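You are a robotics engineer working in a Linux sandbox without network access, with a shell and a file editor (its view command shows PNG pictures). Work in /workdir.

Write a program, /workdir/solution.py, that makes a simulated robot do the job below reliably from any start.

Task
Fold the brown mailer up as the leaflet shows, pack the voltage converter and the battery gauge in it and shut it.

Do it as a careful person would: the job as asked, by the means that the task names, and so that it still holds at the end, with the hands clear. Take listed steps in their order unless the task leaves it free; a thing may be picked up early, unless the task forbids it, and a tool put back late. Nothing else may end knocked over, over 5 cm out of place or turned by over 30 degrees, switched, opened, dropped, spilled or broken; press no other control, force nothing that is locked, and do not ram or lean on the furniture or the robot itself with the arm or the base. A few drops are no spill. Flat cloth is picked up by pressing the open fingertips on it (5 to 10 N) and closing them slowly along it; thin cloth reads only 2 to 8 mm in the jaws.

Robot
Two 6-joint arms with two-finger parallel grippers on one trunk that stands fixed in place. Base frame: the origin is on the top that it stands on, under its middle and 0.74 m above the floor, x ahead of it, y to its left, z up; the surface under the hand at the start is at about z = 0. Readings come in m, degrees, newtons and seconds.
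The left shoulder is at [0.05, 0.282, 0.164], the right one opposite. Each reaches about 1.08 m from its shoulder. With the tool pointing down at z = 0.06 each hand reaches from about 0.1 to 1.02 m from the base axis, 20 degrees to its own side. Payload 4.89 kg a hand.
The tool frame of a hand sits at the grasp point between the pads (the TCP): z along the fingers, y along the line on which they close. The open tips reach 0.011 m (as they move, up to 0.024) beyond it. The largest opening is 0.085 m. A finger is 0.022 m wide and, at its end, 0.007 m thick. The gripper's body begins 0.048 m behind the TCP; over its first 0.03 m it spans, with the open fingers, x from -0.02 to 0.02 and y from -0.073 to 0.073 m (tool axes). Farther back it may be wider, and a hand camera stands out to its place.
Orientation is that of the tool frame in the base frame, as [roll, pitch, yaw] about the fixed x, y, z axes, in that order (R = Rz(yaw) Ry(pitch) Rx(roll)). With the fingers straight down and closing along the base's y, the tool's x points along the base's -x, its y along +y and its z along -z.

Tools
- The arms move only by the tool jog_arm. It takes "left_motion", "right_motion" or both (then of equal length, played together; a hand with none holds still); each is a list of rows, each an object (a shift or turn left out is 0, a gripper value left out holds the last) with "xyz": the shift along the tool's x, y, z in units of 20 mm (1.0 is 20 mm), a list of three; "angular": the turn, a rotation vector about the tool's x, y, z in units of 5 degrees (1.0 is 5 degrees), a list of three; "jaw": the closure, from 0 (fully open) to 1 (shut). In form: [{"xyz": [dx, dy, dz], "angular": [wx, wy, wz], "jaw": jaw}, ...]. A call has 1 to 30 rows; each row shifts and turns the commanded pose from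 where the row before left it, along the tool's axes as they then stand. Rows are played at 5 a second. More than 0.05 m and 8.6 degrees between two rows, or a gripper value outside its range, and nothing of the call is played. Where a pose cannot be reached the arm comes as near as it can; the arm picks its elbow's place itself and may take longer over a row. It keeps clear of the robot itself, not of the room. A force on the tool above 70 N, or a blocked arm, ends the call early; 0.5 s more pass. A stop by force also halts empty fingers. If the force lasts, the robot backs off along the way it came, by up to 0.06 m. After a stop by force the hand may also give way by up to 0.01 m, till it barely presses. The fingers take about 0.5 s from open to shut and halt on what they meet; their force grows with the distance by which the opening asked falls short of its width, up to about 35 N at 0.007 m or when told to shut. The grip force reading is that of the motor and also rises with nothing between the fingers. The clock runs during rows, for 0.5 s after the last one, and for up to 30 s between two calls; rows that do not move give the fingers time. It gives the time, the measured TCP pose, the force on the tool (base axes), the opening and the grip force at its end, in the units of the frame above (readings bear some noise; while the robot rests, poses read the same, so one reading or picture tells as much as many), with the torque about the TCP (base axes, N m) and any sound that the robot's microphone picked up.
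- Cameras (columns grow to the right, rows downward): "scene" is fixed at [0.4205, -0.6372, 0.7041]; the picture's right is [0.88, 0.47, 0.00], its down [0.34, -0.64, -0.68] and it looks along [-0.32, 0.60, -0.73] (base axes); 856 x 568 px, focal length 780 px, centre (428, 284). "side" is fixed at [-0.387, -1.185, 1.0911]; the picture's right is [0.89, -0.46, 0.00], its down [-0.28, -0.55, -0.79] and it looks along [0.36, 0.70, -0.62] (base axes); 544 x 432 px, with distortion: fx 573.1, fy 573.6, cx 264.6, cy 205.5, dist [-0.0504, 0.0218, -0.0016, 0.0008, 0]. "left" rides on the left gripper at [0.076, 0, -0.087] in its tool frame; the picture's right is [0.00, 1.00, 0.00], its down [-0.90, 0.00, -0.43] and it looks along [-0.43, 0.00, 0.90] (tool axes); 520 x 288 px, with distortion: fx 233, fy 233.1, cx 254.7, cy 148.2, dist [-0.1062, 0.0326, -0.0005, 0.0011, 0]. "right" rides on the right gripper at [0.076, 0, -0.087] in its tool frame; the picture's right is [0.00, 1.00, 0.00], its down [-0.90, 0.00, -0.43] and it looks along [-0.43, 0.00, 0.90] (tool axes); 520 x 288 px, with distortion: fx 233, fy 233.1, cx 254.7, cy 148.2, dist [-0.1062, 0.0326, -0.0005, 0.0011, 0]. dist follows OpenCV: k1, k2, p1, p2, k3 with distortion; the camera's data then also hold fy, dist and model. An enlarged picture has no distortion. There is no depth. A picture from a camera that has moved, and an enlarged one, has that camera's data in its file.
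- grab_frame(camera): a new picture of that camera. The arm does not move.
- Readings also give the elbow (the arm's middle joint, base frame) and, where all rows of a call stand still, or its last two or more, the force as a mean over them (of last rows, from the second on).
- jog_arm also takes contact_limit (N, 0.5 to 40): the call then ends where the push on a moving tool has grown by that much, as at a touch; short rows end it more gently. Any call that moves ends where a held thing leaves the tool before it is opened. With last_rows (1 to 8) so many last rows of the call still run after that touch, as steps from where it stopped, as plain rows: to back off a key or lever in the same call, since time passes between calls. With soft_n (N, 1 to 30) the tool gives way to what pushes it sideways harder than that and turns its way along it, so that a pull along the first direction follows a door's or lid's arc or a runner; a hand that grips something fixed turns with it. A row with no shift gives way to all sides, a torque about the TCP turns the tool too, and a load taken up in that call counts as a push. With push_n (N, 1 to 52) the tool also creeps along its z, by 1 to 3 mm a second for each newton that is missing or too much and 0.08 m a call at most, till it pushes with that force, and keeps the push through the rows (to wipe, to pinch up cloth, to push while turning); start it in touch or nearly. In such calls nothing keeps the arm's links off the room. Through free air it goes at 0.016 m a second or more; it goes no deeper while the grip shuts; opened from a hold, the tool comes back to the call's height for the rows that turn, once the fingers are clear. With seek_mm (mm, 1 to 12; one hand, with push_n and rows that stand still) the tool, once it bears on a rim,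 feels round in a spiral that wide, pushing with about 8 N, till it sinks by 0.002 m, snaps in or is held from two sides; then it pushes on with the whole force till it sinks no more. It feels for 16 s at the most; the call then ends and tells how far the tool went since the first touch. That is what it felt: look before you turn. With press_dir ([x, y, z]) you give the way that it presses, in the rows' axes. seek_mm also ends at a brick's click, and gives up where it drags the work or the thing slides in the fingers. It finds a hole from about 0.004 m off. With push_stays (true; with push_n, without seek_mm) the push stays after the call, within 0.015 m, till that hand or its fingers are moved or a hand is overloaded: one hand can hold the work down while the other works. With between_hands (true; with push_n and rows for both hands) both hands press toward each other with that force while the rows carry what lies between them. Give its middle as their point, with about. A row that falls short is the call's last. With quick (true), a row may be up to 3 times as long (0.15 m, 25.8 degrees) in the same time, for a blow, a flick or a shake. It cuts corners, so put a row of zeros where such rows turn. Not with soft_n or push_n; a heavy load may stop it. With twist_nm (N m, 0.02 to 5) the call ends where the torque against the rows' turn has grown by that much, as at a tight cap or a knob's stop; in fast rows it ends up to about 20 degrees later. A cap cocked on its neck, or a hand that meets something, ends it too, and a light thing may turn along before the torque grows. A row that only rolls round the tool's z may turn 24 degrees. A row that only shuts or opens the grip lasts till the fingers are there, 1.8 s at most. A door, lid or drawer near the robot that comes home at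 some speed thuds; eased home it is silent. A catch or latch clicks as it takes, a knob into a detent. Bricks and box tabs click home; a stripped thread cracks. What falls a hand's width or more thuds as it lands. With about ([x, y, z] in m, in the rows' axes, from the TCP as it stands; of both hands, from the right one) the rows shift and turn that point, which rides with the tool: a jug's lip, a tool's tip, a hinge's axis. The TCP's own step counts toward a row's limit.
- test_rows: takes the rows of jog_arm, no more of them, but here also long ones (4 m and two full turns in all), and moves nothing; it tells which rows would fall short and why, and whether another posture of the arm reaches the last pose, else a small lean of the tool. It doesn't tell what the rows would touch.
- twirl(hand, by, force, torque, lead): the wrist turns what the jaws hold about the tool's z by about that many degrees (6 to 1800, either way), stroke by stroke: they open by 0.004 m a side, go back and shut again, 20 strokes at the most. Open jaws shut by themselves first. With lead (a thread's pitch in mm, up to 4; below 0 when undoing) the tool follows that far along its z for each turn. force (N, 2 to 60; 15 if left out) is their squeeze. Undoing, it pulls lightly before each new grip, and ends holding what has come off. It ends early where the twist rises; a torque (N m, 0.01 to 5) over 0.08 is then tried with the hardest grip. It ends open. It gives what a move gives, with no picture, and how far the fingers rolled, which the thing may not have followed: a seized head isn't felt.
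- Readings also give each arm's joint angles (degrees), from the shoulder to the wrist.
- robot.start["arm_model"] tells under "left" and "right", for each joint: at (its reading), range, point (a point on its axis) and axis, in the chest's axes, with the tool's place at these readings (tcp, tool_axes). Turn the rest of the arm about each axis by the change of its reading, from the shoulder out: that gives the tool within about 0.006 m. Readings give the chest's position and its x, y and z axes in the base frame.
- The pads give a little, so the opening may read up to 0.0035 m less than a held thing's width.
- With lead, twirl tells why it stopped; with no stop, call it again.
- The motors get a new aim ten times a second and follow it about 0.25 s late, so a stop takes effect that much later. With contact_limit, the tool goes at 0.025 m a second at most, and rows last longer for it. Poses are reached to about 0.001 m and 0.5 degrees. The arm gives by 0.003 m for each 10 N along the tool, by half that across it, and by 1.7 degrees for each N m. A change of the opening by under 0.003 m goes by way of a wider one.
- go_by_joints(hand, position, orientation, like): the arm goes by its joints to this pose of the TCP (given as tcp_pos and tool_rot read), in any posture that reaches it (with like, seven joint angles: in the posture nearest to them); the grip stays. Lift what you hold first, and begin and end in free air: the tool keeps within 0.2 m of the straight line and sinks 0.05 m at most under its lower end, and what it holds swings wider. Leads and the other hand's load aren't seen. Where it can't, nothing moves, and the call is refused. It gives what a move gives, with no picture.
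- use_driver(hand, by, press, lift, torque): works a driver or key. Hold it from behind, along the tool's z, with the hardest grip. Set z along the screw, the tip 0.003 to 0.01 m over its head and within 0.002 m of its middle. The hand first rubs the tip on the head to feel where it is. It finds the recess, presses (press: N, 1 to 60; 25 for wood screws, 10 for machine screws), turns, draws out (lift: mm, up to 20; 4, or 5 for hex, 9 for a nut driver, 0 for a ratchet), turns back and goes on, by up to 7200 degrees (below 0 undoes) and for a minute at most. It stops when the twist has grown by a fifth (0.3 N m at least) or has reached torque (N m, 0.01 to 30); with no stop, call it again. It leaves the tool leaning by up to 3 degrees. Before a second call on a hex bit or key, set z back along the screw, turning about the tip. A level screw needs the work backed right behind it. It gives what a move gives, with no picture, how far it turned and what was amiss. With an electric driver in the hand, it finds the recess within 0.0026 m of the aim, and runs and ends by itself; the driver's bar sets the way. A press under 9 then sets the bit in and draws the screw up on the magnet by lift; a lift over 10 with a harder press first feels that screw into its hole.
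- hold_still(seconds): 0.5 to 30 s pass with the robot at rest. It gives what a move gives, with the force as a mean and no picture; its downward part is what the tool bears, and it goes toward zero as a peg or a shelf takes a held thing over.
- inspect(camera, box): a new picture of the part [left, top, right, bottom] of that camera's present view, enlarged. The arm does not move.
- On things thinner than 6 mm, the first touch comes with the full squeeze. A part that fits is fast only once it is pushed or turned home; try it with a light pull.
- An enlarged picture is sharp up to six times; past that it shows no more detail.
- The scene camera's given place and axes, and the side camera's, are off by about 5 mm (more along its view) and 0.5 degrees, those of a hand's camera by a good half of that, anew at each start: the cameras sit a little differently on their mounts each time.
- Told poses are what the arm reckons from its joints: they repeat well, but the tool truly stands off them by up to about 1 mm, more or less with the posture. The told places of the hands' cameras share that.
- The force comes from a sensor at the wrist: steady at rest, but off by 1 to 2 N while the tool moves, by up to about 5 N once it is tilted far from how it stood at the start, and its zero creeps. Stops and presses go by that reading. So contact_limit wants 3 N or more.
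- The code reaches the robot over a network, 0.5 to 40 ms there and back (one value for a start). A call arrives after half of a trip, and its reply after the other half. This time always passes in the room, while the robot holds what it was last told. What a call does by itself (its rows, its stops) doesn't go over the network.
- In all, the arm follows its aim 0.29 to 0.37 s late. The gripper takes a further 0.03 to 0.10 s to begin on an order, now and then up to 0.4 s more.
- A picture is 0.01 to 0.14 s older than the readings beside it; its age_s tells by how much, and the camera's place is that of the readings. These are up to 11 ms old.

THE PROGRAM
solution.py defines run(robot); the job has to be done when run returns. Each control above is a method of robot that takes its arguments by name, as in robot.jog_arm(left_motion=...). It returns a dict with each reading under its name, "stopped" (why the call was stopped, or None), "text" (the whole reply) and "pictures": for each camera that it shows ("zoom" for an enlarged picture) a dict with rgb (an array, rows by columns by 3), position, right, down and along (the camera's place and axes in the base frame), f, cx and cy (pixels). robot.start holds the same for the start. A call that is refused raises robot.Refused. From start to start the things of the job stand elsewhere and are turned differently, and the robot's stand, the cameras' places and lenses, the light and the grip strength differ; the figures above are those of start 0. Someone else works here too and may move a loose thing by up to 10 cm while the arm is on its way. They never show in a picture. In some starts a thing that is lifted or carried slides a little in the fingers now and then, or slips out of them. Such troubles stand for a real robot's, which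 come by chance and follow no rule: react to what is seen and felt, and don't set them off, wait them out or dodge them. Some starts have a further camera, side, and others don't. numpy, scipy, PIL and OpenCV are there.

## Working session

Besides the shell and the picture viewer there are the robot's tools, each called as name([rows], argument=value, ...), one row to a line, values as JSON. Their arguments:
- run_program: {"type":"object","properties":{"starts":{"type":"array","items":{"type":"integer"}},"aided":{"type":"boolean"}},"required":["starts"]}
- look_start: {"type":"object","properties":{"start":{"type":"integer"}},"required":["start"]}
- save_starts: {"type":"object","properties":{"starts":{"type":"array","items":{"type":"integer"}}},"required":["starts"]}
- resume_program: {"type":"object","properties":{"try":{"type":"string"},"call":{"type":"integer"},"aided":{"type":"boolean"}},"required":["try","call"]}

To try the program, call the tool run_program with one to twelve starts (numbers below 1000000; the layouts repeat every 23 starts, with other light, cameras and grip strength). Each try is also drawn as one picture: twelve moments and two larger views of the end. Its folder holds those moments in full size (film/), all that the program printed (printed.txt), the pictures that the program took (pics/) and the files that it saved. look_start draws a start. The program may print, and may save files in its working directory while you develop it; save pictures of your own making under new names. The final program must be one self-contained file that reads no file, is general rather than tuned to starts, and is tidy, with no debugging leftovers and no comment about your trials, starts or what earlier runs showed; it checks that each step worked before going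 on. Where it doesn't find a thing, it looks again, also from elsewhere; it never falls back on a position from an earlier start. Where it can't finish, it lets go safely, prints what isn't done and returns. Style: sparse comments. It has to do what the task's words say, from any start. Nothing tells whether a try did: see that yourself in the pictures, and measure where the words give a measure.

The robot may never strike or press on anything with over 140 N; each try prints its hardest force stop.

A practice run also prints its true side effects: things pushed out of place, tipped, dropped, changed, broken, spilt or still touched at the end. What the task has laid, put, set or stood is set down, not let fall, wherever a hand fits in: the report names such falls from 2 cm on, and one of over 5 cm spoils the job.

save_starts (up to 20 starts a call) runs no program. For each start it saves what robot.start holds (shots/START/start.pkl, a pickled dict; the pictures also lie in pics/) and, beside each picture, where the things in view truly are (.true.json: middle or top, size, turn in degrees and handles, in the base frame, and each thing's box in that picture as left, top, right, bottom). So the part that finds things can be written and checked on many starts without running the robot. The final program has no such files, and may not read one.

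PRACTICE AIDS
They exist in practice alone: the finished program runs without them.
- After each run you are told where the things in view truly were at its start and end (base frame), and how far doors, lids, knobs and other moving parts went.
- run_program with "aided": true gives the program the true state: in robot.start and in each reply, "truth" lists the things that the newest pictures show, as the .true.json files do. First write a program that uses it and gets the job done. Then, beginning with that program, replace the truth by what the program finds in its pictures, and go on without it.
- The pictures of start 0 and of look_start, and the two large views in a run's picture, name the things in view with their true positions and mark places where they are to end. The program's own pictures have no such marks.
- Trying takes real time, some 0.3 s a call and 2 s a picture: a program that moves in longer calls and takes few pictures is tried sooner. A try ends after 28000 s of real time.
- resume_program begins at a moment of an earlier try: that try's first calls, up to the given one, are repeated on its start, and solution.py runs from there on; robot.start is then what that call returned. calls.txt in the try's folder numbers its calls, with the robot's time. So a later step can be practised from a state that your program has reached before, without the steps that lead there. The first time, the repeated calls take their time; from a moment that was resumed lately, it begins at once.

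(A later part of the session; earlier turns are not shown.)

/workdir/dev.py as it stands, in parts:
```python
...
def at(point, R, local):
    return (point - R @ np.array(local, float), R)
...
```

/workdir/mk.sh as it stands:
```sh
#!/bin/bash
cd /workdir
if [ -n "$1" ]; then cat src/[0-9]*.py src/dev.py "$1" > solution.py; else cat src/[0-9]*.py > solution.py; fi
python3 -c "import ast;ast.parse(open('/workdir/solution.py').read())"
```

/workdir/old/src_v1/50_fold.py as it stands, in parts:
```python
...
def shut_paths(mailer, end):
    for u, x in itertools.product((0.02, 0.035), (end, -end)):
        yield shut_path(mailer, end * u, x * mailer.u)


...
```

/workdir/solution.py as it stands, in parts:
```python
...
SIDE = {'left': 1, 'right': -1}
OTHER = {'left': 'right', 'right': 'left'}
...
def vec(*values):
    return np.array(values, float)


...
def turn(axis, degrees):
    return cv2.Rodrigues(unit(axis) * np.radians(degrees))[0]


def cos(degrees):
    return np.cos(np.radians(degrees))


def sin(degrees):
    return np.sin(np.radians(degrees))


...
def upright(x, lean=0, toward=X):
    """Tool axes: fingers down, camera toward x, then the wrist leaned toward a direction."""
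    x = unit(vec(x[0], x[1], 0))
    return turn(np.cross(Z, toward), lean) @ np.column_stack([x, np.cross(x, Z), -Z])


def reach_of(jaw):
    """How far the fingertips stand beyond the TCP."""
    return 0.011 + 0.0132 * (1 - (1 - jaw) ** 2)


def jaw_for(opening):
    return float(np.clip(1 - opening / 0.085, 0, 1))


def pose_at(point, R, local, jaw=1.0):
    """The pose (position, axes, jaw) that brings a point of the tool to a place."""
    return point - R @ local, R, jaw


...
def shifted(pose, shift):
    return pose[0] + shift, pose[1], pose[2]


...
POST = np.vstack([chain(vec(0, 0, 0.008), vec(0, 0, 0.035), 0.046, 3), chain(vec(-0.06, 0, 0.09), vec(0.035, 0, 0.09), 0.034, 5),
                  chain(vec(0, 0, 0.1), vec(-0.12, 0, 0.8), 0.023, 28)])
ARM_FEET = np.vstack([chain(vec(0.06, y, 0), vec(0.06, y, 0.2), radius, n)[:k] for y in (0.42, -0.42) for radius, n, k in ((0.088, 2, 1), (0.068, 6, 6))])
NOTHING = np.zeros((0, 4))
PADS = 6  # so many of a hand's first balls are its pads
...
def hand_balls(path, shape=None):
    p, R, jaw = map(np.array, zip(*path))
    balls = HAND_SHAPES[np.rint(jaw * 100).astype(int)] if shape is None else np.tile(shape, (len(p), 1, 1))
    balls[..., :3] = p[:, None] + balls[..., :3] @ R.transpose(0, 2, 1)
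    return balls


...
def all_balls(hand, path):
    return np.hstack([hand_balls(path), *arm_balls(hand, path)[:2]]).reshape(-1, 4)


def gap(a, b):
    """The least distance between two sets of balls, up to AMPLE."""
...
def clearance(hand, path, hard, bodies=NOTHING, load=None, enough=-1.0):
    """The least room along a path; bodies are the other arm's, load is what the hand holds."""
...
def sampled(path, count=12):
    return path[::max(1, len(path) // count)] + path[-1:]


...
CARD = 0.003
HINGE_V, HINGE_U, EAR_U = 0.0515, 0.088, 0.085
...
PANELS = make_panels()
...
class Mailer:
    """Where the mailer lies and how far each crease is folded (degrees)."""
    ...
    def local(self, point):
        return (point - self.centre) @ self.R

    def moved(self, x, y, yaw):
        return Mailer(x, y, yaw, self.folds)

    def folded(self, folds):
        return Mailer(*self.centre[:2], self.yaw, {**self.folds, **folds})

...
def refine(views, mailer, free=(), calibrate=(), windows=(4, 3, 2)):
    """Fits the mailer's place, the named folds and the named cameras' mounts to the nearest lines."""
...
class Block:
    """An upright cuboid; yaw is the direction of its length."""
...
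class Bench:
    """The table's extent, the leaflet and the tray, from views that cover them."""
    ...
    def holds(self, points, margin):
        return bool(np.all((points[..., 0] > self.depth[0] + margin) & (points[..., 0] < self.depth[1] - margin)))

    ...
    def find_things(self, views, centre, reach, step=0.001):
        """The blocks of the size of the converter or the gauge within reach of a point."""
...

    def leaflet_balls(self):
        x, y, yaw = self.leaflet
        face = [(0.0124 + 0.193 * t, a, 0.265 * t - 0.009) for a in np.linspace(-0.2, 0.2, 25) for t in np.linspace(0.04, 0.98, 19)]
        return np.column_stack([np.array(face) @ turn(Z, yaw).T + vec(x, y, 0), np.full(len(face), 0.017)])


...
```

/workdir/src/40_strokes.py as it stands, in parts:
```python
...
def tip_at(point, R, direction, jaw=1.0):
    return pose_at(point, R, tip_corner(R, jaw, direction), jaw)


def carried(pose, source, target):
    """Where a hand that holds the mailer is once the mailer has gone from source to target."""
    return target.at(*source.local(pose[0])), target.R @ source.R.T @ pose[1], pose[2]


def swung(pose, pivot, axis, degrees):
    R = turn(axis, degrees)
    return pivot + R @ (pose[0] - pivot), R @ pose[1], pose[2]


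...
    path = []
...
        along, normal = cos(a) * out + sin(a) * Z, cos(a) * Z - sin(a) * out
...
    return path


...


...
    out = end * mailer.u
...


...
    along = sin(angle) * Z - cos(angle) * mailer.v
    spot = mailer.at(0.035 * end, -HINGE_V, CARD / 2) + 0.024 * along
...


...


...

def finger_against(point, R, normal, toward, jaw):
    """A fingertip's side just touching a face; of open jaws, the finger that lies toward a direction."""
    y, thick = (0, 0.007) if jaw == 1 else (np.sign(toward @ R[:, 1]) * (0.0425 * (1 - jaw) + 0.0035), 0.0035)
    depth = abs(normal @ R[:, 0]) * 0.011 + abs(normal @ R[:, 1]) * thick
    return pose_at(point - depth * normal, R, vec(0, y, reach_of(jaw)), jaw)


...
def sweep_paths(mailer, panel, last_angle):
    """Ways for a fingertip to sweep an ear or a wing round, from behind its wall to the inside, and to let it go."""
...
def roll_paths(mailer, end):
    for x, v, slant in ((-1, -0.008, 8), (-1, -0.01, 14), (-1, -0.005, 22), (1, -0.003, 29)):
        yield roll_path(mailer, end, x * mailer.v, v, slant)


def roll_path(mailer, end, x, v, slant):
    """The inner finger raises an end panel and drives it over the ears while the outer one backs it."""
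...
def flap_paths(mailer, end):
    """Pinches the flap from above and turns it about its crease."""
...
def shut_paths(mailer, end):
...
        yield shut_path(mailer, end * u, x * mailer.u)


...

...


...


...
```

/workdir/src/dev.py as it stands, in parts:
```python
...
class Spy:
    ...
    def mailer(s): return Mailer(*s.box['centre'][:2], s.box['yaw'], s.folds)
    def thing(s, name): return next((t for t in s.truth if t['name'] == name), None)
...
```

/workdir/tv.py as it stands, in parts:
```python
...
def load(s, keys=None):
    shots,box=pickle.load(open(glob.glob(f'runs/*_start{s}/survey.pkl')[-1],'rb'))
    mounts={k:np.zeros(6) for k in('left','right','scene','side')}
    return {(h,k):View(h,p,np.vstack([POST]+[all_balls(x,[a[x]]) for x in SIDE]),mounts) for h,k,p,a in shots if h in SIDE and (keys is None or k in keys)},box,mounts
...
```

```bash
cd /workdir; python3 - <<'E'
s=open('src/40_strokes.py').read()
a=s.index('def push_arc'); b=s.index('def finger_against')
s=s[:a]+'''def push_arc(hinge, out, x, radii, angles, leans):
    """A fingertip behind a panel, driving it round its crease while the hand leans outward."""
    path = []
    for radius, a, lean in np.broadcast(radii, angles, leans):
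        along, normal = cos(a) * out + sin(a) * Z, cos(a) * Z - sin(a) * out
        path.append(tip_at(hinge + radius * along - CARD / 2 * normal, upright(x, lean, out), normal if a > 90 else -out))
    return path


def press_paths(spots, away):
    """Ways to come down on a spot with the shut fingers, the wrist leaning away."""
    return [[tip_at(spot + height * Z, upright(turn(Z, roll) @ away, lean, turn(Z, way) @ away), -Z) for height in (0.03, 0.007, 0)]
            for lean in (12, 27) for way in (0, 45, -45, 90, -90) for spot in spots for roll in (0, 90, 180, 270)]


def top_paths(mailer, end, u, v, leans, slants):
    """Ways to come down on the top of a rolled wall."""
    out = end * mailer.u
    return [[pose_at(mailer.at(end * u, v, z), turn(mailer.u, slant) @ upright(x, lean, out), vec(0, 0, reach_of(1))) for z in (0.095, 0.072, 0.065)]
            for lean in leans for slant in slants for x in (-mailer.v, mailer.v, out)]


def front_grips(mailer, end, leans):
    """Ways to pinch the front wall toward one end: above it and on it."""
    angle = mailer.folds['front']
    along = sin(angle) * Z - cos(angle) * mailer.v
    spot = mailer.at(0.035 * end, -HINGE_V, CARD / 2) + 0.024 * along
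    return [[pose_at(spot + back * along, turn(mailer.u, 90 - angle) @ upright(x * mailer.u, lean, end * mailer.u), vec(0, 0, 0.024), jaw)
             for back, jaw in ((0.055, jaw_for(0.03)), (0, jaw_for(0.03)), (0, 1.0))] for lean in leans for x in (end, -end)]


def front_paths(mailer, end):
    """Beside the flat front wall's edge, then under it and over to the inside."""
    out, angles = -mailer.v, np.arange(12, 139, 6)
    for u, x, lean in itertools.product((0.035, 0.06), (-out, out), (30, 18)):
        hinge = mailer.at(u * end, -HINGE_V, CARD / 2)
        arc = push_arc(hinge, out, x, 0.05, angles, np.interp(angles, (0, 90, 138), (20, lean, 6)))
        yield push_arc(hinge, out, x, (0.0675, 0.06), (6, 50), 0) + [shifted(arc[0], 0.02 * out)] + arc


def back_paths(mailer, end):
    """Under the raised tuck flap, over to the front, then down the back wall to overbend its crease and off again."""
    out, first = mailer.v, max(4, mailer.folds['back'] - 6)
    for lean, u, x in itertools.product((28, 20, 12), (0.035, 0), (out, -out)):
        hinge, angles = mailer.at(u * end, HINGE_V, CARD / 2), np.linspace(first, 136, 28)
        radii = np.interp(angles, (first, first + 36), (0.2115 - 0.0235 * np.tan(np.radians(lean)), 0.198))
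        arc = push_arc(hinge, out, x, radii, angles, np.interp(angles, (first, 35, 70, 120), (lean, lean, 30, 0)))
        arc += push_arc(hinge, out, x, np.linspace(0.198, 0.048, 8), np.linspace(136, 126, 8), 10)
        angles = np.r_[130:163:4, 158:93:-8]
        arc += push_arc(hinge, out, x, 0.048, angles, np.interp(angles, (94, 126, 150), (30, 10, 0)))
        yield [shifted(arc[0], 0.02 * out + 0.004 * Z)] + arc + [shifted(arc[-1], 0.025 * out + 0.01 * Z)]


'''+s[b:]
s=s.replace('''        yield roll_path(mailer, end, x * mailer.v, v, slant)''','''        yield roll_path(mailer, end, x * mailer.v, v, slant)''')
s=s.replace('''    for u, x in itertools.product((0.02, 0.035), (end, -end)):
        yield shut_path''','''    for u, x in itertools.product((0.01, 0.025, 0.04), (end, -end)):
        yield shut_path''')
s+='''

def thing_grips(thing):
    """Ways to grip a block across its width: above it and on it."""
    for spare, lean, side, x in itertools.product((0.024, 0.012), (12, 22, 30, 40), (1, -1), (1, -1)):
        R, jaw = upright(x * thing.along, lean, side * thing.along), jaw_for(thing.width + spare)
        on = pose_at(thing.centre + (0.0065 + 0.011 * sin(lean)) * Z, R, vec(0, 0, reach_of(jaw_for(thing.width))), jaw)
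        yield [shifted(on, 0.06 * Z), on]


def set_down(grip, thing, spot, height):
    """The poses that lower a gripped block from a height to a spot."""
    R = turn(Z, spot.yaw - thing.yaw)
    down = spot.centre + R @ (grip[0] - thing.centre), R @ grip[1], jaw_for(thing.width + 0.004)
    return [shifted(down, height * Z), down]


def slots(mailer, thing, taken):
    """Where a block may lie in the mailer, across its length, beside those in it."""
    ends = [-np.sign(mailer.local(taken[0].centre)[0])] if taken else (1, -1)
    return [Block(mailer.at(end * (0.048 - 0.6 * thing.width), 0.004, 0), mailer.yaw + yaw, thing.length, thing.width) for end in ends for yaw in (90, -90)]
'''
open('src/40_strokes.py','w').write(s)
E
cat > src/45_plan.py <<'E'


# ---- planning: which hand works where, and where the mailer has to lie for it

GOOD, FAIR = 0.012, 0.003  # room that is sought, and room that will do
GIVE = vec(0, 0, 0, 0.009)  # card yields, so a hand may come that much nearer to it
WALL = ('outer', 'top', 'inner')


class Step:
    """The ways, in order of liking, to do a part of some work with the leading or the helping hand."""

    def __init__(self, leading, paths, card):
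        self.leading, self.paths, self.tall = leading, list(paths), card[card[:, 2] > 0.1] - GIVE
        self.rooms = [gap(hand_balls(sampled(path))[:, PADS:], card - GIVE) for path in self.paths]


class Work:
    """Steps that are done together; space is where the card moves and bearing are points that need the table under them."""

    def __init__(self, mailer, end, steps, space=NOTHING, bearing=(), hands=tuple(SIDE)):
        self.mailer, self.end, self.steps, self.space, self.hands = mailer, end, steps, space, hands
        self.bearing = np.array([(*point, 0) for point in (mailer.centre, *bearing)])

    def choose(self, hand, place, room, bench, enough, cap):
        """The least room and a path for each step, with the mailer at this place; None if there is less than enough."""
        def there(balls):
            return np.column_stack([self.mailer.local(balls[:, :3]) @ place.R.T + place.centre, balls[:, 3]])

        least, chosen, bodies = min(cap, gap(there(self.space), np.vstack([room, POST]))), [], {True: NOTHING, False: NOTHING}
        if least < enough or not bench.holds(there(self.bearing), 0.012):
            return None
        for step in self.steps:
            who, hard = hand if step.leading else OTHER[hand], np.vstack([room, there(step.tall)])
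            most, best = enough - 0.001, None
            for path, inherent in zip(step.paths, step.rooms):
                if inherent > most + 0.001:
                    poses = [carried(pose, self.mailer, place) for pose in sampled(path)]
                    free = min(inherent, clearance(who, poses, hard, bodies[not step.leading], enough=most + 0.001))
                    if free > most + 0.001:
                        most, best = free, (path, poses)
                    if most >= cap:
                        break
            if best is None:
                return None
            least = min(least, most)
            chosen.append(best[0])
            bodies[step.leading] = np.vstack([bodies[step.leading], all_balls(who, sampled(best[1], 6))])
        return least, chosen


def moving(mailer, panel, angles):
    """The balls of the card that rises off the table as a crease takes these angles."""
    balls = np.vstack([mailer.folded({panel: angle}).balls() for angle in angles])
    return balls[balls[:, 2] > 0.008]


def holding(mailer, end, leans=(25, 15, 8, 0), tilt=0):
    """The helping hand pinches the front wall, sets it upright and may tilt the mailer about its own end."""
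    paths = []
    for path in front_grips(mailer, end, leans):
        erect = swung(path[-1], mailer.at(0, -HINGE_V, CARD / 2), mailer.u, mailer.folds['front'] - 89)
        paths.append(path + [erect, swung(erect, mailer.at(end * HINGE_U, 0, 0), end * mailer.v, tilt)])
    return Step(False, paths, mailer.balls(without=['front']))


def front_works(mailer):
    for end in (1, -1):
        spots = [mailer.at(-end * u, 0.025, CARD) for u in (0.02, 0.06)]
        steps = Step(True, front_paths(mailer, end), mailer.balls()), Step(False, press_paths(spots, -end * mailer.u), mailer.balls())
        yield Work(mailer, end, steps, moving(mailer, 'front', (30, 60, 90, 135)))


def crease_works(mailer):
    pivot, card = mailer.at(0, HINGE_V, CARD / 2), mailer.balls()
    ahead = card[mailer.local(card[:, :3])[:, 1] < 0.03]
    tilted = np.column_stack([(ahead[:, :3] - pivot) @ turn(-mailer.u, 37).T + pivot, ahead[:, 3]])
    for end in (1, -1):
        swings = [path + [swung(path[-1], pivot, -mailer.u, a) for a in (10, 20, 30, 37)] for path in front_grips(mailer, end, (0, 15, 28))]
        spots = [mailer.at(-end * u, 0.09, CARD) for u in (0.06, 0.02)]
        steps = Step(True, swings, mailer.balls(without=['front'])), Step(False, press_paths(spots, -end * mailer.u), np.vstack([card, tilted]))
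        yield Work(mailer, end, steps, tilted, spots)


def back_works(mailer):
    swing = moving(mailer, 'back', (mailer.folds['back'], 30, 50, 70, 90, 105, 120, 135, 148))
    lid = ['back', 'lid', 'flap', *itertools.product(('wing', 'back ear'), (1, -1))]
    for end, u in itertools.product((1, -1), (0.15, 0.18)):
        spot = mailer.at(-end * u, 0, CARD)
        steps = Step(True, back_paths(mailer, end), mailer.balls(without=lid)), Step(False, press_paths([spot], -end * mailer.u), swing)
        yield Work(mailer, end, steps, swing, [spot])


def end_works(mailer, ends):
    for end in ends:
        ears, wall = [('back ear', end), ('front ear', end)], [(name, end) for name in WALL]
        erect = mailer.folded({'front': 89, 'back': min(91, mailer.folds['back'])})
        steps = [holding(mailer, -end, (15, 25, 8, 0), 12), Step(True, roll_paths(erect, end), erect.balls(without=ears + wall))]
        for ear in ears:
            steps.append(Step(True, sweep_paths(erect, ear, 145), erect.balls(without=[ear])))
            erect = erect.folded({ear: 84})
        erect = erect.folded(dict.fromkeys(wall, 90))
        steps.append(Step(True, top_paths(erect, end, 0.0815, -0.01, (0, 10), (10, 20)), erect.balls()))
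        yield Work(mailer, end, steps, moving(mailer, ('outer', end), (15, 45, 70, 90)), [mailer.at(-end * HINGE_U, 0, 0), mailer.at(end * 0.06, 0, 0)])


def wing_works(mailer, ends):
    for end in ends:
        wing = 'wing', end
        yield Work(mailer, end, [holding(mailer, -end), Step(True, sweep_paths(mailer, wing, 168), mailer.balls(without=[wing]))])


def flap_works(mailer):
    for end in (1, -1):
        yield Work(mailer, end, [holding(mailer, -end), Step(True, flap_paths(mailer, end), mailer.balls(without=['flap']))])


def shut_works(mailer):
    swing = moving(mailer.folded({'flap': 100}), 'lid', (0, 25, 50, 75))
    for end in (1, -1):
        steps = [Step(True, shut_paths(mailer, end), mailer.balls(without=['lid', 'flap', ('wing', 1), ('wing', -1)])),
                 Step(False, top_paths(mailer, -end, 0.0895, 0, (25, 15), (0, 15, 25)), swing)]
        yield Work(mailer, end, steps, bearing=[mailer.at(-end * 0.0895, 0, 0)])


def best_work(works, place, room, bench, enough, cap):
    """(room, work, leading hand, paths) with the most room, or None."""
    best = None
    for work in works:
        for hand in work.hands:
            found = work.choose(hand, place, room, bench, enough, cap)
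            if found:
                best, enough = (found[0], work, hand, found[1]), found[0] + 0.001
                if found[0] >= cap:
                    return best
    return best


def places_near(mailer, bench):
    """Places with the mailer's floor on the table, the nearest first."""
    yaws = 15 * (np.round(mailer.yaw / 15) + np.arange(-6, 7))
    grid = itertools.product(np.arange(0.08, 0.37, 0.025), np.arange(-0.21, 0.22, 0.035), yaws)
    grid = sorted(grid, key=lambda g: np.hypot(*(mailer.centre[:2] - g[:2])) + 0.0015 * abs(g[2] - mailer.yaw))
    return (place for place in (mailer.moved(*g) for g in grid) if bench.holds(PANELS['floor'][3] @ place.R.T + place.centre, -0.018))


def carry_path(mailer, place, room, parked):
    """A hand and its path to pinch the front wall and slide the mailer to a place, or None."""
    fixed, shape = np.vstack([room, POST, ARM_FEET]), mailer.moved(0, 0, 0).balls()

    def free(spot):
        return gap(np.column_stack([shape[:, :3] @ spot.R.T + spot.centre, shape[:, 3]]), fixed)

    a, b = [vec(*spot.centre[:2], spot.yaw) for spot in (mailer, place)]
    if free(place) < GOOD:
        return None
    for share in ((0.5, 0.5, 0.5), (1, 1, 0), (0, 0, 1), (1, 0, 0.5), (0, 1, 0.5)):
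        corner = a + (b - a) * share
        way = [mailer.moved(*g) for p, q in ((a, corner), (corner, b)) for g in np.linspace(p, q, int(max(abs(q - p) / (0.012, 0.012, 3.5))) + 2)[1:]]
        # Card that starts against something may only move away from it.
        rooms = np.minimum([free(spot) for spot in [mailer] + way], 0.007)
        if (np.maximum.accumulate(rooms) - rooms).max() > 0.002:
            continue
        for lean, hand, end in itertools.product((0, 15, 28), SIDE, (1, -1)):
            for grip in front_grips(mailer, end, [lean]):
                path = grip + [carried(grip[-1], mailer, spot) for spot in way]
                path.append(shifted(path[-1], -0.055 * path[-1][1][:, 2]))
                if gap(hand_balls(grip)[:, PADS:], mailer.balls(without=['front']) - GIVE) > GOOD and \
                        clearance(hand, sampled(path, 16), room, parked[OTHER[hand]], enough=0.008) >= 0.008:
                    return hand, path[:-1]
    return None


def find_place(works, mailer, room, bench, parked, enough):
    """The nearest place with good room for one of the works, else the best: (place, hand, path) or None."""
    best, fixed, shape = None, np.vstack([room, POST, ARM_FEET]), mailer.moved(0, 0, 0).balls()
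    for place in places_near(mailer, bench):
        if gap(np.column_stack([shape[:, :3] @ place.R.T + place.centre, shape[:, 3]]), fixed) >= GOOD:
            found = best_work(works, place, room, bench, enough, GOOD)
            way = found and carry_path(mailer, place, room, parked)
            if way:
                best, enough = (place, *way), found[0] + 0.001
                if found[0] >= min(GOOD, *(max(step.rooms) for step in found[1].steps)) - 0.001:
                    break
    return best
E
cat > src/dev.py.new <<'E'
E
python3 - <<'E'
s=open('/workdir/src/dev.py').read()
s=s[:s.index('def leaflet_balls')]
open('/workdir/src/dev.py','w').write(s)
E
rm src/dev.py.new; ./mk.sh e0.py
cat > mkbench.py <<'E'
exec(open('/workdir/tv.py').read().split("if __name__")[0])
out={}
for f in sorted(glob.glob('runs/043_start*/survey.pkl')):
    s=int(f.split('start')[1].split('/')[0])
    V,box,mounts=load(s,(0,3)); views=list(V.values())
    m=refine(views,Mailer(*box['centre'][:2],box['yaw']),calibrate=list(SIDE))
    b=Bench(views); th=b.find_things(views,(.15,0),(.3,.42),.002)
    out[s]=dict(m=(*box['centre'][:2],box['yaw']),bench=dict(wood=b.wood,depth=b.depth,leaflet=b.leaflet),tray=(b.tray.centre,b.tray.yaw,b.tray.length,b.tray.width),things=[(t.centre,t.yaw,t.length,t.width) for t in th])
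pickle.dump(out,open('benches.pkl','wb')); print({s:len(o['things']) for s,o in out.items()})
E
python3 mkbench.py
cat > tw.py <<'E'
exec(open('/workdir/solution.py').read())
up={'front':79,'back':10}; w={'front':69,'back':94,('back ear',1):-33,('back ear',-1):-33}
box={'front':89,'back':89,**{(n,e):90 for n in WALL+('front ear','back ear') for e in (1,-1)}}
wings={**box,('wing',1):93,('wing',-1):93}
for name,f,folds in (('front',front_works,{}),('crease',crease_works,{'front':79}),('back',back_works,up),('end',lambda m:end_works(m,[1]),w),('wing',lambda m:wing_works(m,[1]),box),('wing2',lambda m:wing_works(m,[1]),{**box,('wing',-1):93}),('flap',flap_works,wings),('shut',shut_works,{**wings,'flap':39,'lid':0})):
    t=time.time(); ws=list(f(Mailer(.2,0,90,folds)))
    print(name,'%.2fs'%(time.time()-t),[np.round(np.array(s.rooms[:8])*1000).astype(int).tolist() for s in ws[0].steps])
E
python3 tw.py
```

```text
{0: 2, 10: 2, 13: 2, 14: 2, 16: 2, 2: 2, 20: 2, 21: 3, 3: 2, 5: 2, 6: 2, 8: 2}
front 0.11s [[30, 30, 30, 30, 30, 30, 30, 30], [30, 29, 30, 29, 30, 30, 30, 30]]
crease 0.10s [[30, 30, 30, 30, 25, 25], [30, -3, 30, 29, 30, -4, 30, 29]]
back 0.37s [[30, 30, 30, 30, 30, 30, 30, 30], [4, -7, -5, -7, -1, -8, -5, -8]]
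end 0.07s [[25, 25, 17, 17, 30, 30, 30, 30], [23, 27, 25, 19], [26, 5, 7, 7], [24, 12, 24], [30, -7, 18, 30, 8, 29, 30, 12]]
wing 0.03s [[20, 20, 28, 28, 30, 30, 30, 30], [30, 30, 25, 25]]
wing2 0.03s [[-3, -3, 8, 8, 17, 17, 29, 29], [30, 30, 25, 25]]
flap 0.02s [[-3, -3, 8, 8, 17, 17, 29, 29], [30, 30, 24, 24, 30, 30]]
shut 0.44s [[30, 30, 30, 30, 30, 30], [5, 5, 21, 7, 7, 21, 6, 6]]
```

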